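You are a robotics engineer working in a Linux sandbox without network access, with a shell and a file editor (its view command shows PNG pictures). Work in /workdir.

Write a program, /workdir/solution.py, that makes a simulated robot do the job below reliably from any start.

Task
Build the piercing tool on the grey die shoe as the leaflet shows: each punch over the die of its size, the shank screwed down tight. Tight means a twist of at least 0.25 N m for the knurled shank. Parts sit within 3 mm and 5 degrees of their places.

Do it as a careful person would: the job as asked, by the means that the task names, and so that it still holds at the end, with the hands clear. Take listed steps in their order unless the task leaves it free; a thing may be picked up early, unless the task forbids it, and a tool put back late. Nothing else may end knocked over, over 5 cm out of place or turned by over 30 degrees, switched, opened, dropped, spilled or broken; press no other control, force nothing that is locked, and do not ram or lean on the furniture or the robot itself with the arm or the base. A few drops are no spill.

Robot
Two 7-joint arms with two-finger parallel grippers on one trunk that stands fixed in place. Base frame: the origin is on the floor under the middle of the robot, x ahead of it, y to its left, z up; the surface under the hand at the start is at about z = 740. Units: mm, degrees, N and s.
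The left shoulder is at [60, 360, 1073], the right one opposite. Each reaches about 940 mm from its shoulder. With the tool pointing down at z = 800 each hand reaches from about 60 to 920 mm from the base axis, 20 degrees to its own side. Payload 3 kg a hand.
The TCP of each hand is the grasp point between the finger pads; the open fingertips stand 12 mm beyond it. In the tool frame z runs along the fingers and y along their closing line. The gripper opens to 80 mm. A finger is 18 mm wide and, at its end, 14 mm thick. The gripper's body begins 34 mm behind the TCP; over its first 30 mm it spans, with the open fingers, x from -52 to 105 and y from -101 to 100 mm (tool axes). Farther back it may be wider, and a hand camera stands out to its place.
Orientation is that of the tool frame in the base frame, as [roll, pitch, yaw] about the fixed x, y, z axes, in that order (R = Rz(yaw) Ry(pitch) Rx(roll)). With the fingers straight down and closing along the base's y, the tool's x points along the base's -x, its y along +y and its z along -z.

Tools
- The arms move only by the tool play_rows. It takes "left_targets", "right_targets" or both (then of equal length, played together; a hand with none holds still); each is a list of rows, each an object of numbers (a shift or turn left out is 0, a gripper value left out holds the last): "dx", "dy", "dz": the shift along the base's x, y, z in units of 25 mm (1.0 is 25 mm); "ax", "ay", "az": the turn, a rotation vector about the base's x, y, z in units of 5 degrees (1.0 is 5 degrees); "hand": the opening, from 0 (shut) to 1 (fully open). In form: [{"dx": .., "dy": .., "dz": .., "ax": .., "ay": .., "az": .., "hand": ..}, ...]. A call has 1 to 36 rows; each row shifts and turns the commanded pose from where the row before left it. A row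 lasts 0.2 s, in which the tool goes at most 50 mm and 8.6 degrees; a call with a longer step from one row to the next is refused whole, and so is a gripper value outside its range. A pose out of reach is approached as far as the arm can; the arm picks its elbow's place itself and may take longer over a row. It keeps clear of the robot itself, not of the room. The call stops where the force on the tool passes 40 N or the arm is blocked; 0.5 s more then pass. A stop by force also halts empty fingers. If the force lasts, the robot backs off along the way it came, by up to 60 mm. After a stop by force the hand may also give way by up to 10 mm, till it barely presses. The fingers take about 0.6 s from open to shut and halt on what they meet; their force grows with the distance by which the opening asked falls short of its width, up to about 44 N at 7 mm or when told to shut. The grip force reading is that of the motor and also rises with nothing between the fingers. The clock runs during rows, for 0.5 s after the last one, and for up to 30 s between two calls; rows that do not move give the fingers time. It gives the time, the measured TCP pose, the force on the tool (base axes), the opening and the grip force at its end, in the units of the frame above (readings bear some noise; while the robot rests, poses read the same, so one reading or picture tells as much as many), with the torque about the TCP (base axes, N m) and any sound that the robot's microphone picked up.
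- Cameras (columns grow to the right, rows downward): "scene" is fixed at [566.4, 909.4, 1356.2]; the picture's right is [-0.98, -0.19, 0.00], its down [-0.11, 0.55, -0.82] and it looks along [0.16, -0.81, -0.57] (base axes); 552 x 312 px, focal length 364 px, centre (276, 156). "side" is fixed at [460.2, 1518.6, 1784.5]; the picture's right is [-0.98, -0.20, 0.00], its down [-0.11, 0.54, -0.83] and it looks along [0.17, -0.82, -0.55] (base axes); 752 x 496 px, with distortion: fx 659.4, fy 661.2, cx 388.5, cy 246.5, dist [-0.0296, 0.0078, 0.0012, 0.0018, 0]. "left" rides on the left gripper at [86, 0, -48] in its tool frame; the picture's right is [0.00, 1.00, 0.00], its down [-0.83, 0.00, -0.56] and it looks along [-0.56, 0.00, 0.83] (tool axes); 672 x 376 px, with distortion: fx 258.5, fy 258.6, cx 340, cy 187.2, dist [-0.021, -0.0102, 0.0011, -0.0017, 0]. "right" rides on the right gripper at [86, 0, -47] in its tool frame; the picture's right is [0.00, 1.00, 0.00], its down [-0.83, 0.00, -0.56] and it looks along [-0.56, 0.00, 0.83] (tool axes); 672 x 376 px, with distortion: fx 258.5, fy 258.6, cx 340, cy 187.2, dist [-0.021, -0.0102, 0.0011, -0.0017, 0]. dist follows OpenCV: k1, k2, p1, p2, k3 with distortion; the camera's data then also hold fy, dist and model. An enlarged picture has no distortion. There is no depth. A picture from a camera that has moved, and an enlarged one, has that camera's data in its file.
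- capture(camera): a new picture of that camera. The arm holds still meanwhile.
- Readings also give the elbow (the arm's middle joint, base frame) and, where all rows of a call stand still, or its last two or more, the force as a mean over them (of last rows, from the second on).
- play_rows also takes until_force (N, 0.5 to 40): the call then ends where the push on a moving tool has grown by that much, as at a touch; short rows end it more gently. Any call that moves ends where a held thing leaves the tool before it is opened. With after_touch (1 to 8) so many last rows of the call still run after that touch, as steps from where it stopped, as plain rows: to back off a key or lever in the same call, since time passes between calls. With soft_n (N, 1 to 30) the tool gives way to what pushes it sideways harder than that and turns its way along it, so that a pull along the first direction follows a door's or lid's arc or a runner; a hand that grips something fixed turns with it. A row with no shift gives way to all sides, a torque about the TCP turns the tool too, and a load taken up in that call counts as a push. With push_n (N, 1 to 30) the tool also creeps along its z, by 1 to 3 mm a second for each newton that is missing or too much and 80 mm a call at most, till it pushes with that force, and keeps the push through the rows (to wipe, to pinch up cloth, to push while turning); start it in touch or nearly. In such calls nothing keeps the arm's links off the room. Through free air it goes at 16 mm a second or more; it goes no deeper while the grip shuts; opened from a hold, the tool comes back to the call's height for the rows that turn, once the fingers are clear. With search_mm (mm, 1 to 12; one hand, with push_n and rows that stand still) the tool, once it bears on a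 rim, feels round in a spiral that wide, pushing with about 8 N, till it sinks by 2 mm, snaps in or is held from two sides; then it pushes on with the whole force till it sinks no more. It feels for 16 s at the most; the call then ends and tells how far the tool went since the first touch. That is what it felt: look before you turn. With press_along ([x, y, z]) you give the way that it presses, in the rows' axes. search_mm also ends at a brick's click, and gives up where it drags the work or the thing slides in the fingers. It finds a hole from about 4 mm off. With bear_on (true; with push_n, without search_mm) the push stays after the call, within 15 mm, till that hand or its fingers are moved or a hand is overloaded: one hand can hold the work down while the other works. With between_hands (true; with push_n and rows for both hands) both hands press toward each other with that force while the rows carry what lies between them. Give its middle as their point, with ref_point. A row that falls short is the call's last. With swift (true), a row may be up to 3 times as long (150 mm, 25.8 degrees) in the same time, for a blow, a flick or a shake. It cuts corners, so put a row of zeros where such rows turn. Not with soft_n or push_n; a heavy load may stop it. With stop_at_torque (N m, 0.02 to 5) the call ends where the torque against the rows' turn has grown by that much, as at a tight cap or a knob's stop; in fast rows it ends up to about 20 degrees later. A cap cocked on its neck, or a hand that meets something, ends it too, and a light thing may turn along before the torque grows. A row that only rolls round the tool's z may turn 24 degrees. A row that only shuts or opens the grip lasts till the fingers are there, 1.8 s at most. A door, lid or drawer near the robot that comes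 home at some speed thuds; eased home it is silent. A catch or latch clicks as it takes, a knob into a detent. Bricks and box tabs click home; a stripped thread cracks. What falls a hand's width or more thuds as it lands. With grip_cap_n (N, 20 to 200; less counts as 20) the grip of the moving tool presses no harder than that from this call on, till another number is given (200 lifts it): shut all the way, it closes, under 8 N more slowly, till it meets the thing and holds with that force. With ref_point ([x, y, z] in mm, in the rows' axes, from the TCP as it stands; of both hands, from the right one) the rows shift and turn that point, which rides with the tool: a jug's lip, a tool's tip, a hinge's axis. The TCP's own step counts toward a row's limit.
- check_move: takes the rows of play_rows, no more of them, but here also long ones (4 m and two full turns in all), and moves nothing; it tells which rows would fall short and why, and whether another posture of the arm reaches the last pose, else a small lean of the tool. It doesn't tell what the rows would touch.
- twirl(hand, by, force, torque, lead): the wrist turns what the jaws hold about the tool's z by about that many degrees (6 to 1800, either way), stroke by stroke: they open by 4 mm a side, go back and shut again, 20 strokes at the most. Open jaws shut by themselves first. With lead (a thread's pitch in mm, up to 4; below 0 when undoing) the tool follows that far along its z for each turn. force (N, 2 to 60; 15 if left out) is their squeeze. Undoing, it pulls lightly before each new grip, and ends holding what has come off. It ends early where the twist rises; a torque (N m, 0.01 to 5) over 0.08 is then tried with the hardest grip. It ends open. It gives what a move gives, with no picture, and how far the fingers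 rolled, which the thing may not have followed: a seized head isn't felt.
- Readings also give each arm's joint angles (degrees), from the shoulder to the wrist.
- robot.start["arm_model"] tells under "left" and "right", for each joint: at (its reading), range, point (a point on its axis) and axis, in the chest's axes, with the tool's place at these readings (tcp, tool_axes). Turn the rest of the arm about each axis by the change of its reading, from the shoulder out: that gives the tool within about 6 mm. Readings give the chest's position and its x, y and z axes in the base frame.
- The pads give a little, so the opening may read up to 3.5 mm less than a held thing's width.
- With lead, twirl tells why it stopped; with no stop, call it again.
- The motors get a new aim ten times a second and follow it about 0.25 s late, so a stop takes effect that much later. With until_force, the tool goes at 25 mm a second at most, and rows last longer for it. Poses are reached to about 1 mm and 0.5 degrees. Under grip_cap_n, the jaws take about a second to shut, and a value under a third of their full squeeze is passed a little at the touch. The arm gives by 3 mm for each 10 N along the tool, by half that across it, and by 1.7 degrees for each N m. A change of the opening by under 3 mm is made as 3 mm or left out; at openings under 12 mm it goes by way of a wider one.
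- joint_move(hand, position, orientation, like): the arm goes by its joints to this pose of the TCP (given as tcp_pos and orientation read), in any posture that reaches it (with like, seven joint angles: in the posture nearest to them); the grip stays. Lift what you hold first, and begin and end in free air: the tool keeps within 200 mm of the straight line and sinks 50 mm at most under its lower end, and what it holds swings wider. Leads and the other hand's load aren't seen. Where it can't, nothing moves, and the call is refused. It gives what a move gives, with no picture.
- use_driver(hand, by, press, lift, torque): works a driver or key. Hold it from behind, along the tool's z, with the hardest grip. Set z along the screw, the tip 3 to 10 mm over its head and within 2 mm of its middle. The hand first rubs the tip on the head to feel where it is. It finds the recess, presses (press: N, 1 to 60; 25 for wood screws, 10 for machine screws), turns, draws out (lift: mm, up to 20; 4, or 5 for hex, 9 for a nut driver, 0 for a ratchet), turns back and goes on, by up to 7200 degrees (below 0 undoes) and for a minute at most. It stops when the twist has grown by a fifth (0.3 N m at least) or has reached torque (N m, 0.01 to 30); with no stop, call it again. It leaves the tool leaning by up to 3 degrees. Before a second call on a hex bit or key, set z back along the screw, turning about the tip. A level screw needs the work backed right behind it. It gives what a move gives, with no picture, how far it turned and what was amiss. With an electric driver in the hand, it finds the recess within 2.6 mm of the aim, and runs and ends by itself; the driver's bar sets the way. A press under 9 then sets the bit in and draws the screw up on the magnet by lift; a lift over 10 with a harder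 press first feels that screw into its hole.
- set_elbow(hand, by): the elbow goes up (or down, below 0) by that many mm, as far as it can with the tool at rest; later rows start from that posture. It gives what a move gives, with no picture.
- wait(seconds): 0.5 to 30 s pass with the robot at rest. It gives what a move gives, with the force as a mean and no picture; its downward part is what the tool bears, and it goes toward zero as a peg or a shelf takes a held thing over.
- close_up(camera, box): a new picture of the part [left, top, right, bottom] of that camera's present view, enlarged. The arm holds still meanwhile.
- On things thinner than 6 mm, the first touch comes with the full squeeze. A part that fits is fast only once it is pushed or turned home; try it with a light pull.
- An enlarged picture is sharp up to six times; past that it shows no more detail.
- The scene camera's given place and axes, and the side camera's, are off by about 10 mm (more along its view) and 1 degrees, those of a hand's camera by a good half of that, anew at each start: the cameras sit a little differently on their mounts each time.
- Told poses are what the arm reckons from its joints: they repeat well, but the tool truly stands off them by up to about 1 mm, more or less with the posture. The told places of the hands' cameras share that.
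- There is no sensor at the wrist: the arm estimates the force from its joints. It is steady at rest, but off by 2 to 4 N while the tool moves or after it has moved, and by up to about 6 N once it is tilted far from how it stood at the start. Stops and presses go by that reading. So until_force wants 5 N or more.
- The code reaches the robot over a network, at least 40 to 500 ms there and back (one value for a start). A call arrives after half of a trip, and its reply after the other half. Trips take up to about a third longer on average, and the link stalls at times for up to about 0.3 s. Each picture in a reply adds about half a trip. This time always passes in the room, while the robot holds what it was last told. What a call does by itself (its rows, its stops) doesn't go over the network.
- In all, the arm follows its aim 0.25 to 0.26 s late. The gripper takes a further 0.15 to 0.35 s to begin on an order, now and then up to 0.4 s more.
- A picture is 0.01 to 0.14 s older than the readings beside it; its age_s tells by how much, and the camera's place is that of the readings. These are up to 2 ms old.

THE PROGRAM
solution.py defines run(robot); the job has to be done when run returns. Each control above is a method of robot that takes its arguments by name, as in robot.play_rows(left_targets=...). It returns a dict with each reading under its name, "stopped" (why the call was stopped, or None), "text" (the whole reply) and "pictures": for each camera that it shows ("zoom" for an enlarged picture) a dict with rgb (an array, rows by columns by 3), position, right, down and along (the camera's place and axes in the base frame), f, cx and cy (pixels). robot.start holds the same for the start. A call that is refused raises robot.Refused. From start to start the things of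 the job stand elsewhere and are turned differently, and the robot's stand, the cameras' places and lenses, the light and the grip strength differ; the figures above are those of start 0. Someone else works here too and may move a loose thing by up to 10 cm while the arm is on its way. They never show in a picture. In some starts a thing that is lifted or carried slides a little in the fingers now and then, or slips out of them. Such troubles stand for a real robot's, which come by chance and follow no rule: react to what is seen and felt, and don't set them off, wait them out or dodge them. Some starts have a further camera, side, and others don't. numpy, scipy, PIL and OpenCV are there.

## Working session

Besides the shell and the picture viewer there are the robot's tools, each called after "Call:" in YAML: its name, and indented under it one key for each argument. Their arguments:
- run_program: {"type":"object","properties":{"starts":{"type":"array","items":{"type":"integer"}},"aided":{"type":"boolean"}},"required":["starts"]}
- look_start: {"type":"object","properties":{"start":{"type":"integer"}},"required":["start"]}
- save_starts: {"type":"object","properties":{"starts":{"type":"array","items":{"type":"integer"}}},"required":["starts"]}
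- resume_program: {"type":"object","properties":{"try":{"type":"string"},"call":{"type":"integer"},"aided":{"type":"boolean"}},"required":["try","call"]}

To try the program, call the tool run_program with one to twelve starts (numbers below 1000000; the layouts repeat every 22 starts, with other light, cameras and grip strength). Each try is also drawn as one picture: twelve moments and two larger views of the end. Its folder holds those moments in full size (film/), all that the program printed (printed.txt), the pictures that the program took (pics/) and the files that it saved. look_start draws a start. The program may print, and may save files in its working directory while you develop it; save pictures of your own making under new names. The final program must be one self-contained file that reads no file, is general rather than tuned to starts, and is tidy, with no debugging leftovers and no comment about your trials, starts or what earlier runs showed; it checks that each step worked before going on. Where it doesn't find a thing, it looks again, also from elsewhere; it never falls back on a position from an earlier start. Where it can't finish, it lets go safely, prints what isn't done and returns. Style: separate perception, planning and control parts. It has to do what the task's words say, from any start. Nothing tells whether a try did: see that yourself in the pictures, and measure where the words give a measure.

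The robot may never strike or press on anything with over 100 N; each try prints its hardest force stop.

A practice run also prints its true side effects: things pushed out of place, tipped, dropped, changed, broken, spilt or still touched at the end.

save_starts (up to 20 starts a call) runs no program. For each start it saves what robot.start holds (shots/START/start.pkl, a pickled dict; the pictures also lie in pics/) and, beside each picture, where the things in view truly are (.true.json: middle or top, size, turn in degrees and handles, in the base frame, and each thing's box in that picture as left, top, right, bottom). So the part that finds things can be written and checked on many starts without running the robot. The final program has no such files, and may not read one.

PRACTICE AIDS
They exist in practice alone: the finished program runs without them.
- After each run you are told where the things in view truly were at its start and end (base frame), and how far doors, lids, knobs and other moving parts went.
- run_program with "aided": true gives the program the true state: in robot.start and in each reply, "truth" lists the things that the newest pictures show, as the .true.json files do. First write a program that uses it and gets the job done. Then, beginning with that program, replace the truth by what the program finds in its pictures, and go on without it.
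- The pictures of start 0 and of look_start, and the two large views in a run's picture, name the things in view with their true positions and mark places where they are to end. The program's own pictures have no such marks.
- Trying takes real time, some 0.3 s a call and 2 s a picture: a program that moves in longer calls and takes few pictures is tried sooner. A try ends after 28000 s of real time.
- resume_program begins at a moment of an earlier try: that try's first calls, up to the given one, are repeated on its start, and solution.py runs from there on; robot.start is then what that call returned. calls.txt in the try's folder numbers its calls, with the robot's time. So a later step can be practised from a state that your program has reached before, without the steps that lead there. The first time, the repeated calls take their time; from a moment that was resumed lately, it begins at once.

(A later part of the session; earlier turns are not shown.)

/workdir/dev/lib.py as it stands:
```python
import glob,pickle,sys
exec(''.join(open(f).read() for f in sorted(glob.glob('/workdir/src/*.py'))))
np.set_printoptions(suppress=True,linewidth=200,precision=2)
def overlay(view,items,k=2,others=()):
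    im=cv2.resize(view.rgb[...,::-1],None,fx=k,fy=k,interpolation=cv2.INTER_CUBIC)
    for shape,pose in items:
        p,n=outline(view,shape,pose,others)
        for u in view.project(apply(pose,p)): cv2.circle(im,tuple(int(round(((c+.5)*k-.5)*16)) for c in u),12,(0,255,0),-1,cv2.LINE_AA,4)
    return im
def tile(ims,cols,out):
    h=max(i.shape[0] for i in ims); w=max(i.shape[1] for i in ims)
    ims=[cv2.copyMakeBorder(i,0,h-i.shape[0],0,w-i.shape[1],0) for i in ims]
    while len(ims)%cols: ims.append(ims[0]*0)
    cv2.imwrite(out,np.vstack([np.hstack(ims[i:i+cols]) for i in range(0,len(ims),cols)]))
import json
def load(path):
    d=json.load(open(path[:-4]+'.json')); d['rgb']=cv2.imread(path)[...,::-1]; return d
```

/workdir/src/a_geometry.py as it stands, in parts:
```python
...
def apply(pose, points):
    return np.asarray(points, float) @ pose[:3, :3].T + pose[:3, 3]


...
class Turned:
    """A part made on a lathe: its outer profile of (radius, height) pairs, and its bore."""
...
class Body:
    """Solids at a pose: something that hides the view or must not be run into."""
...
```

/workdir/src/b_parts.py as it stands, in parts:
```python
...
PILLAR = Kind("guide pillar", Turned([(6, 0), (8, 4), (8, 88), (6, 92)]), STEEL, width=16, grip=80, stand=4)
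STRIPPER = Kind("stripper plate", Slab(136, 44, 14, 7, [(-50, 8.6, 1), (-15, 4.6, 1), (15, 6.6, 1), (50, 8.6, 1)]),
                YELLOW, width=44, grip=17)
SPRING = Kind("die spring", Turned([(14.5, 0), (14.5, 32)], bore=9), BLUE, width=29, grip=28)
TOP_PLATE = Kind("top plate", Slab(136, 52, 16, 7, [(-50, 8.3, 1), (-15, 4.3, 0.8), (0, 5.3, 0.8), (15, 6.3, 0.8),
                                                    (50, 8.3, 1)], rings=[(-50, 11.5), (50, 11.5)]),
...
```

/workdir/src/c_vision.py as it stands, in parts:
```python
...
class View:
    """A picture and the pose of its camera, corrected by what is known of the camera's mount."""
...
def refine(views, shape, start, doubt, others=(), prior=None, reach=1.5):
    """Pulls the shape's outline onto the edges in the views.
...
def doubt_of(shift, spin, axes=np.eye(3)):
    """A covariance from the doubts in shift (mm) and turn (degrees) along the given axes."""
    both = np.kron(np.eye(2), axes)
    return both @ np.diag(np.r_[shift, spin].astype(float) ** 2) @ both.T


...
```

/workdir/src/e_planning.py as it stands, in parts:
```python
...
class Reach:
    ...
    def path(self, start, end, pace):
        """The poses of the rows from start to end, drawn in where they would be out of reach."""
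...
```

```bash
cd /workdir && cat > dev/logs.py <<'EOF'
exec(open('/workdir/dev/lib.py').read())
import hashlib, os
def bodies(spec):
    return [Body([globals()[n](**d) for n,d in sol], pose) for pose,sol in spec]
KINDS={k.name:k for k in globals().values() if isinstance(k,Kind)}
def load_log(run):
    run=glob.glob(f'/workdir/runs/{run}*')[0]
    cache=run+'/md5.pkl'
    if os.path.exists(cache): md=pickle.load(open(cache,'rb'))
    else:
        md={hashlib.md5(np.ascontiguousarray(cv2.imread(f)[...,::-1]).tobytes()).hexdigest():f for f in glob.glob(run+'/pics/*.png')}
        pickle.dump(md,open(cache,'wb'))
    L=pickle.load(open(run+'/log.pkl','rb'))
    for e in L: e['file']=md.get(e['md5'])
    return L
def view_of(e):
    v=View.__new__(View); v.__dict__.update(e['view']); v.screens=bodies(e['view']['screens']); v._slopes={}
    v.rgb=np.ascontiguousarray(cv2.imread(e['file'])[...,::-1]); return v
EOF
cat > /tmp/a.py <<'EOF'
exec(open('/workdir/dev/logs.py').read())
L=load_log('015')
ims=[]
for e in L:
    if e['n'] in (86,95,129,133,283,290,294,312,185,191,194,203) and (e['tag']=='see' or e['n'] in (133,294,194)):
        v=view_of(e); im=overlay(v,[(KINDS[e['kind']].shape,e['pose'])],k=1,others=bodies(e['others']))
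        cv2.putText(im,f"{e['n']} {e['kind']} {e['score']:.2f}",(5,20),0,.6,(0,0,255),2); ims.append(im)
tile(ims,3,'/workdir/v/a.png')
EOF
python3 /tmp/a.py
```

```text
(no output)
```

View /workdir/v/a.png

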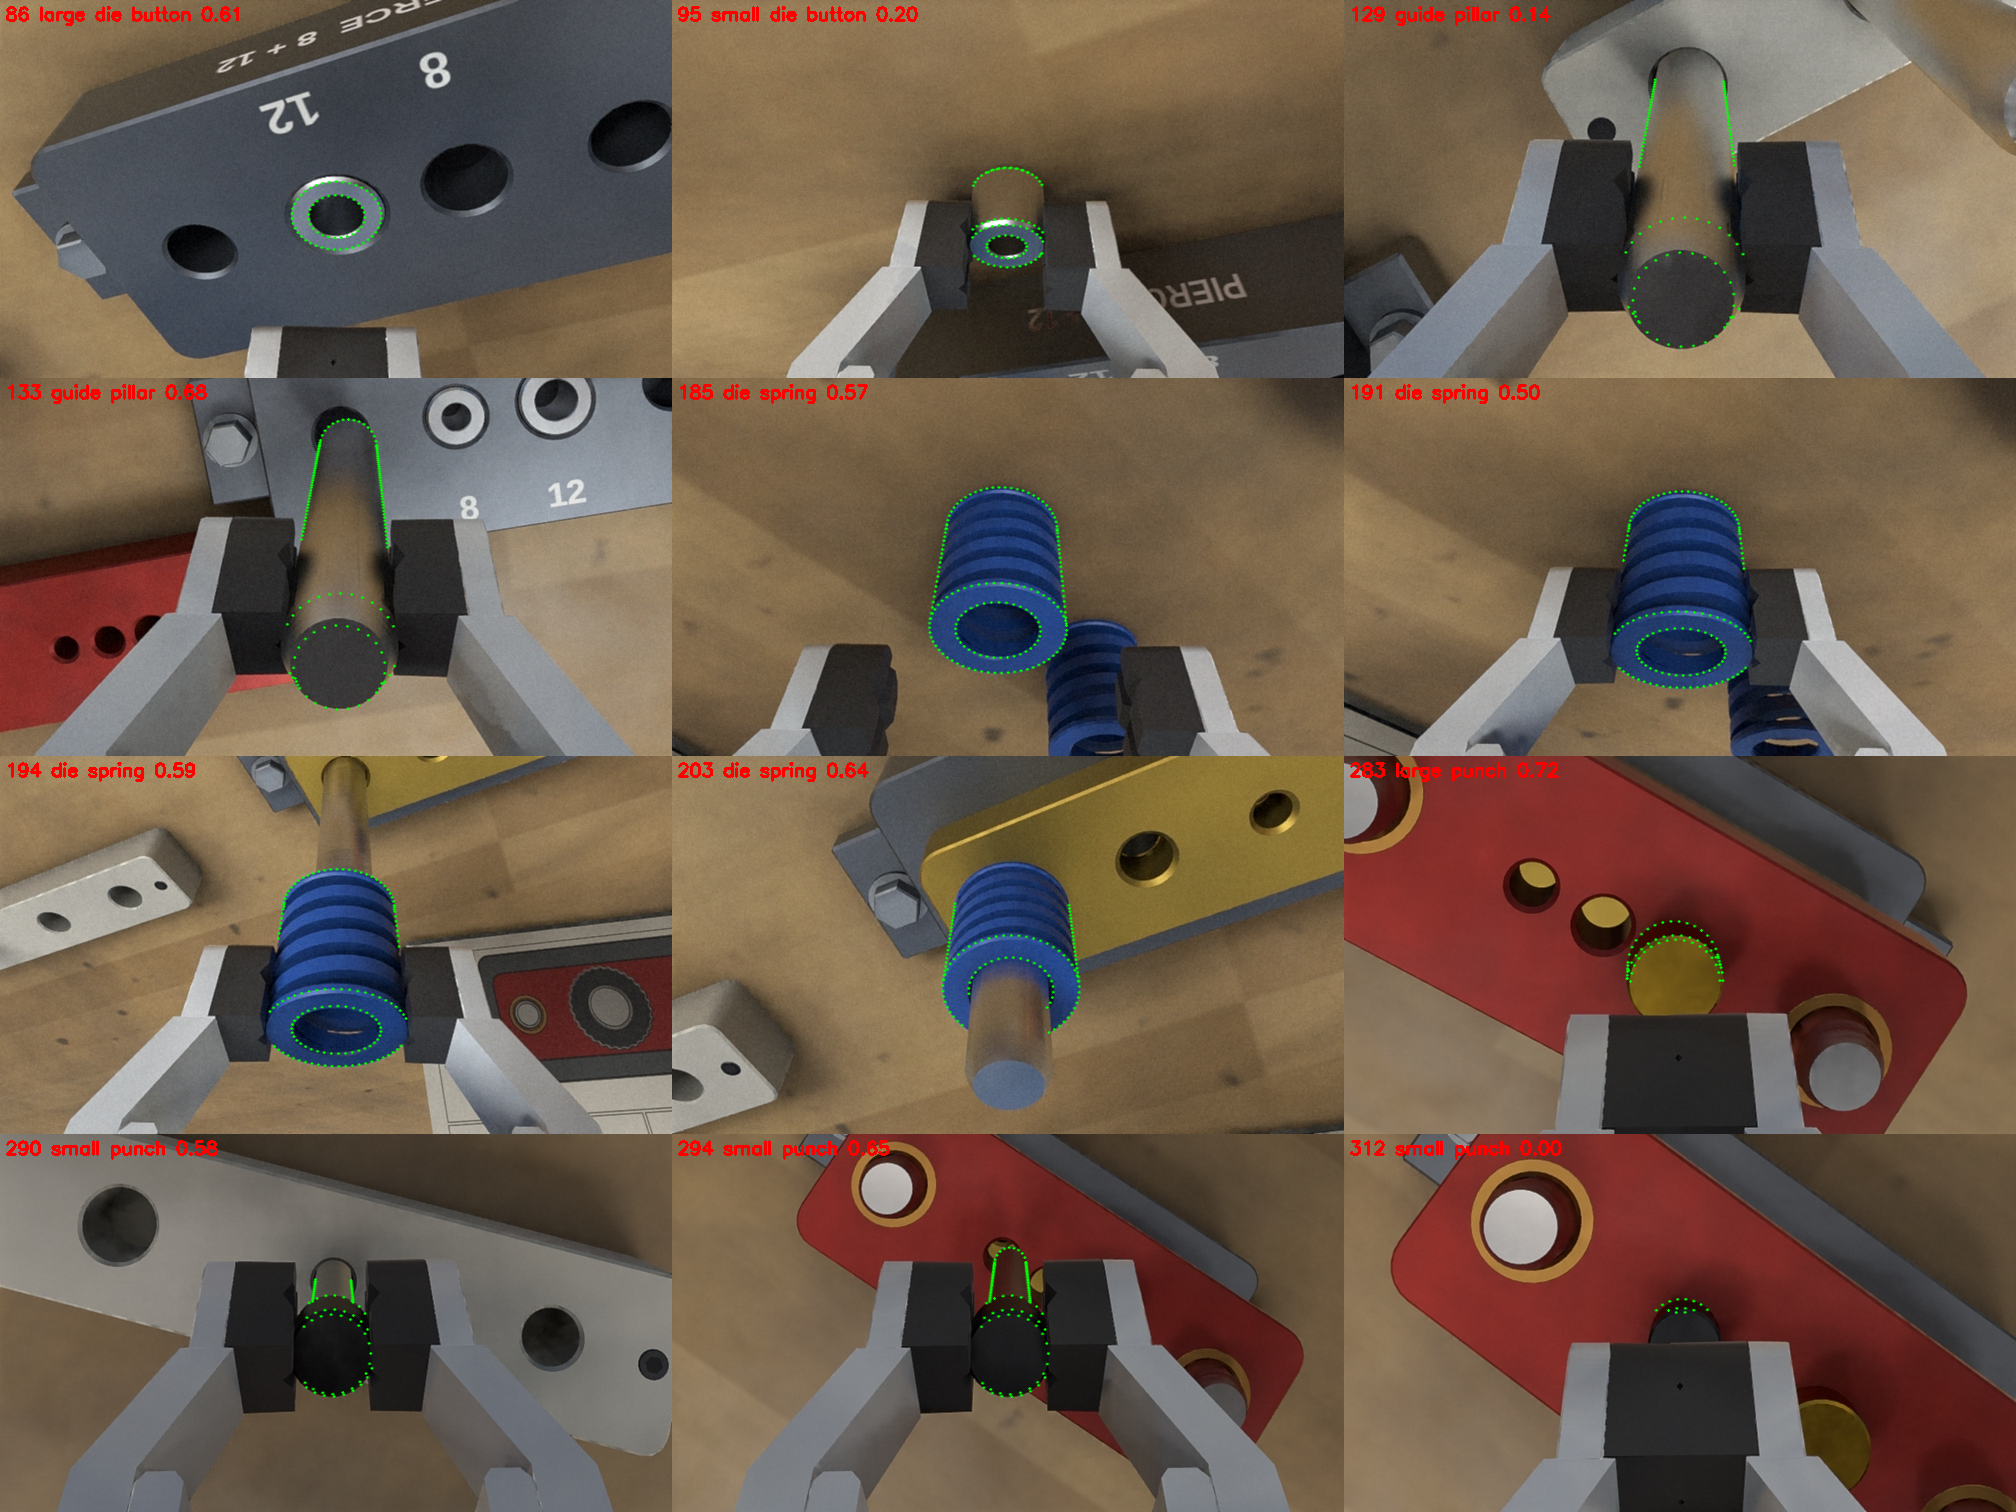

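```bash
cd /workdir && cat > /tmp/a.py <<'EOF'
exec(open('/workdir/dev/logs.py').read())
for n in range(20):
    f=glob.glob(f'/workdir/shots/{n}/pics/*scene*.true.json')[0]
    T=json.load(open(f)); T=T['things'] if isinstance(T,dict) else T
    if n==0: print([ (t['name'],t.get('size')) for t in T]); print(T[0])
    print(n,' '.join(f"{t['name'].split()[-1][:4]}{t.get('centre',t.get('top'))}".replace(' ','') for t in T if any(k in t['name'] for k in('shoe','shank','stripper','top plate','rack','holder'))))
L=load_log('015')
E=[e for e in L if e['kind']=='die spring' and e['n']>180]
for r,b,h in ((14.5,9,32),(14.25,9,32),(14.25,8.75,32),(14,9,32),(14,8.75,32),(14.3,8.8,32)):
    sh=Turned([(r,0),(r,h)],bore=b); out=[]
    for e in E:
        v=view_of(e); m=refine([v],sh,e['pose'],doubt_of([3,3,3],[.3,.3,3]),bodies(e['others']))
        c=apply(m.pose,[0,0,16]); t=min((t for t in e['truth'] if 'spring' in t['name']),key=lambda t:np.linalg.norm(c-t['centre']))
        out.append(np.r_[m.score,c-t['centre']])
    print(r,b,h,np.mean(out,0),np.std(out,0))
EOF
python3 /tmp/a.py
```

```text
[('stripper plate', [136.0, 44.0, 14.0]), ('top plate', [136.0, 52.0, 16.0]), ('guide pillar', [16.0, 16.0, 92.0]), ('small die button', [18.0, 18.0, 16.0]), ('blue die spring', [29.0, 29.0, 32.0]), ('small punch', [13.0, 13.0, 66.0]), ('guide pillar', [16.0, 16.0, 92.0]), ('large die button', [22.0, 22.0, 16.0]), ('blue die spring', [29.0, 29.0, 32.0]), ('large punch', [17.0, 17.0, 66.0]), ('knurled shank', [48.0, 48.0, 52.0])]
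{'name': 'stripper plate', 'centre': [631.0, 409.0, 747.0], 'size': [136.0, 44.0, 14.0], 'yaw': -70.0, 'tilt': 0, 'foot_top_z': [740.0, 754.0], 'box': [280, 230, 313, 286]}
0 plat[631.0,409.0,747.0] plat[730.0,269.0,748.0] shan[700.0,-180.0,772.0]
1 plat[617.0,305.0,747.0] plat[690.0,331.0,748.0] shan[700.0,-180.0,772.0]
2 plat[674.0,290.0,747.0] plat[778.0,420.0,748.0] shan[700.0,-180.0,772.0]
3 plat[617.0,345.0,747.0] plat[729.0,333.0,748.0] shan[700.0,-180.0,772.0]
4 plat[671.0,412.0,747.0] plat[766.0,322.0,748.0] shan[700.0,-180.0,772.0]
5 plat[675.0,410.0,747.0] plat[702.0,250.0,748.0] shan[700.0,-180.0,772.0]
6 plat[670.0,391.0,747.0] plat[771.0,313.0,748.0] shan[700.0,-180.0,772.0]
7 plat[654.0,273.0,747.0] plat[769.0,418.0,748.0] shan[700.0,-180.0,772.0]
8 plat[614.0,370.0,747.0] plat[724.0,372.0,748.0] shan[700.0,-180.0,772.0]
9 plat[599.0,323.0,747.0] plat[739.0,289.0,748.0] shan[700.0,-180.0,772.0]
10 plat[655.0,422.0,747.0] plat[631.0,231.0,748.0] shan[700.0,-180.0,772.0]
11 plat[632.0,351.0,747.0] plat[750.0,369.0,748.0] shan[700.0,-180.0,772.0]
12 plat[648.0,279.0,747.0] plat[754.0,204.0,748.0] shan[700.0,-280.0,772.0]
13 plat[624.0,299.0,747.0] plat[785.0,361.0,748.0] shan[700.0,-180.0,772.0]
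14 plat[646.0,268.0,747.0] plat[753.0,298.0,748.0] shan[700.0,-180.0,772.0]
15 plat[634.0,329.0,747.0] plat[779.0,377.0,748.0] shan[700.0,-180.0,772.0]
16 plat[629.0,318.0,747.0] plat[754.0,402.0,748.0] shan[700.0,-180.0,772.0]
17 plat[644.0,282.0,747.0] plat[725.0,292.0,748.0] shan[700.0,-180.0,772.0]
18 plat[617.0,267.0,747.0] plat[729.0,308.0,748.0] shan[700.0,-180.0,772.0]
19 plat[652.0,419.0,747.0] plat[734.0,298.0,748.0] shan[700.0,-180.0,772.0]
14.5 9 32 [ 0.56  0.8   0.33 -1.34] [0.04 0.63 0.64 0.34]
14.25 9 32 [ 0.55 -0.05  0.28 -0.44] [0.05 0.64 0.35 0.29]
14.25 8.75 32 [ 0.59 -0.06  0.3  -0.57] [0.03 0.72 0.32 0.3 ]
14 9 32 [ 0.58 -0.74  0.29  0.39] [0.03 0.77 0.36 0.63]
14 8.75 32 [ 0.55 -0.89  0.26  0.36] [0.04 0.83 0.4  0.65]
14.3 8.8 32 [ 0.59  0.12  0.3  -0.73] [0.03 0.69 0.37 0.26]
```

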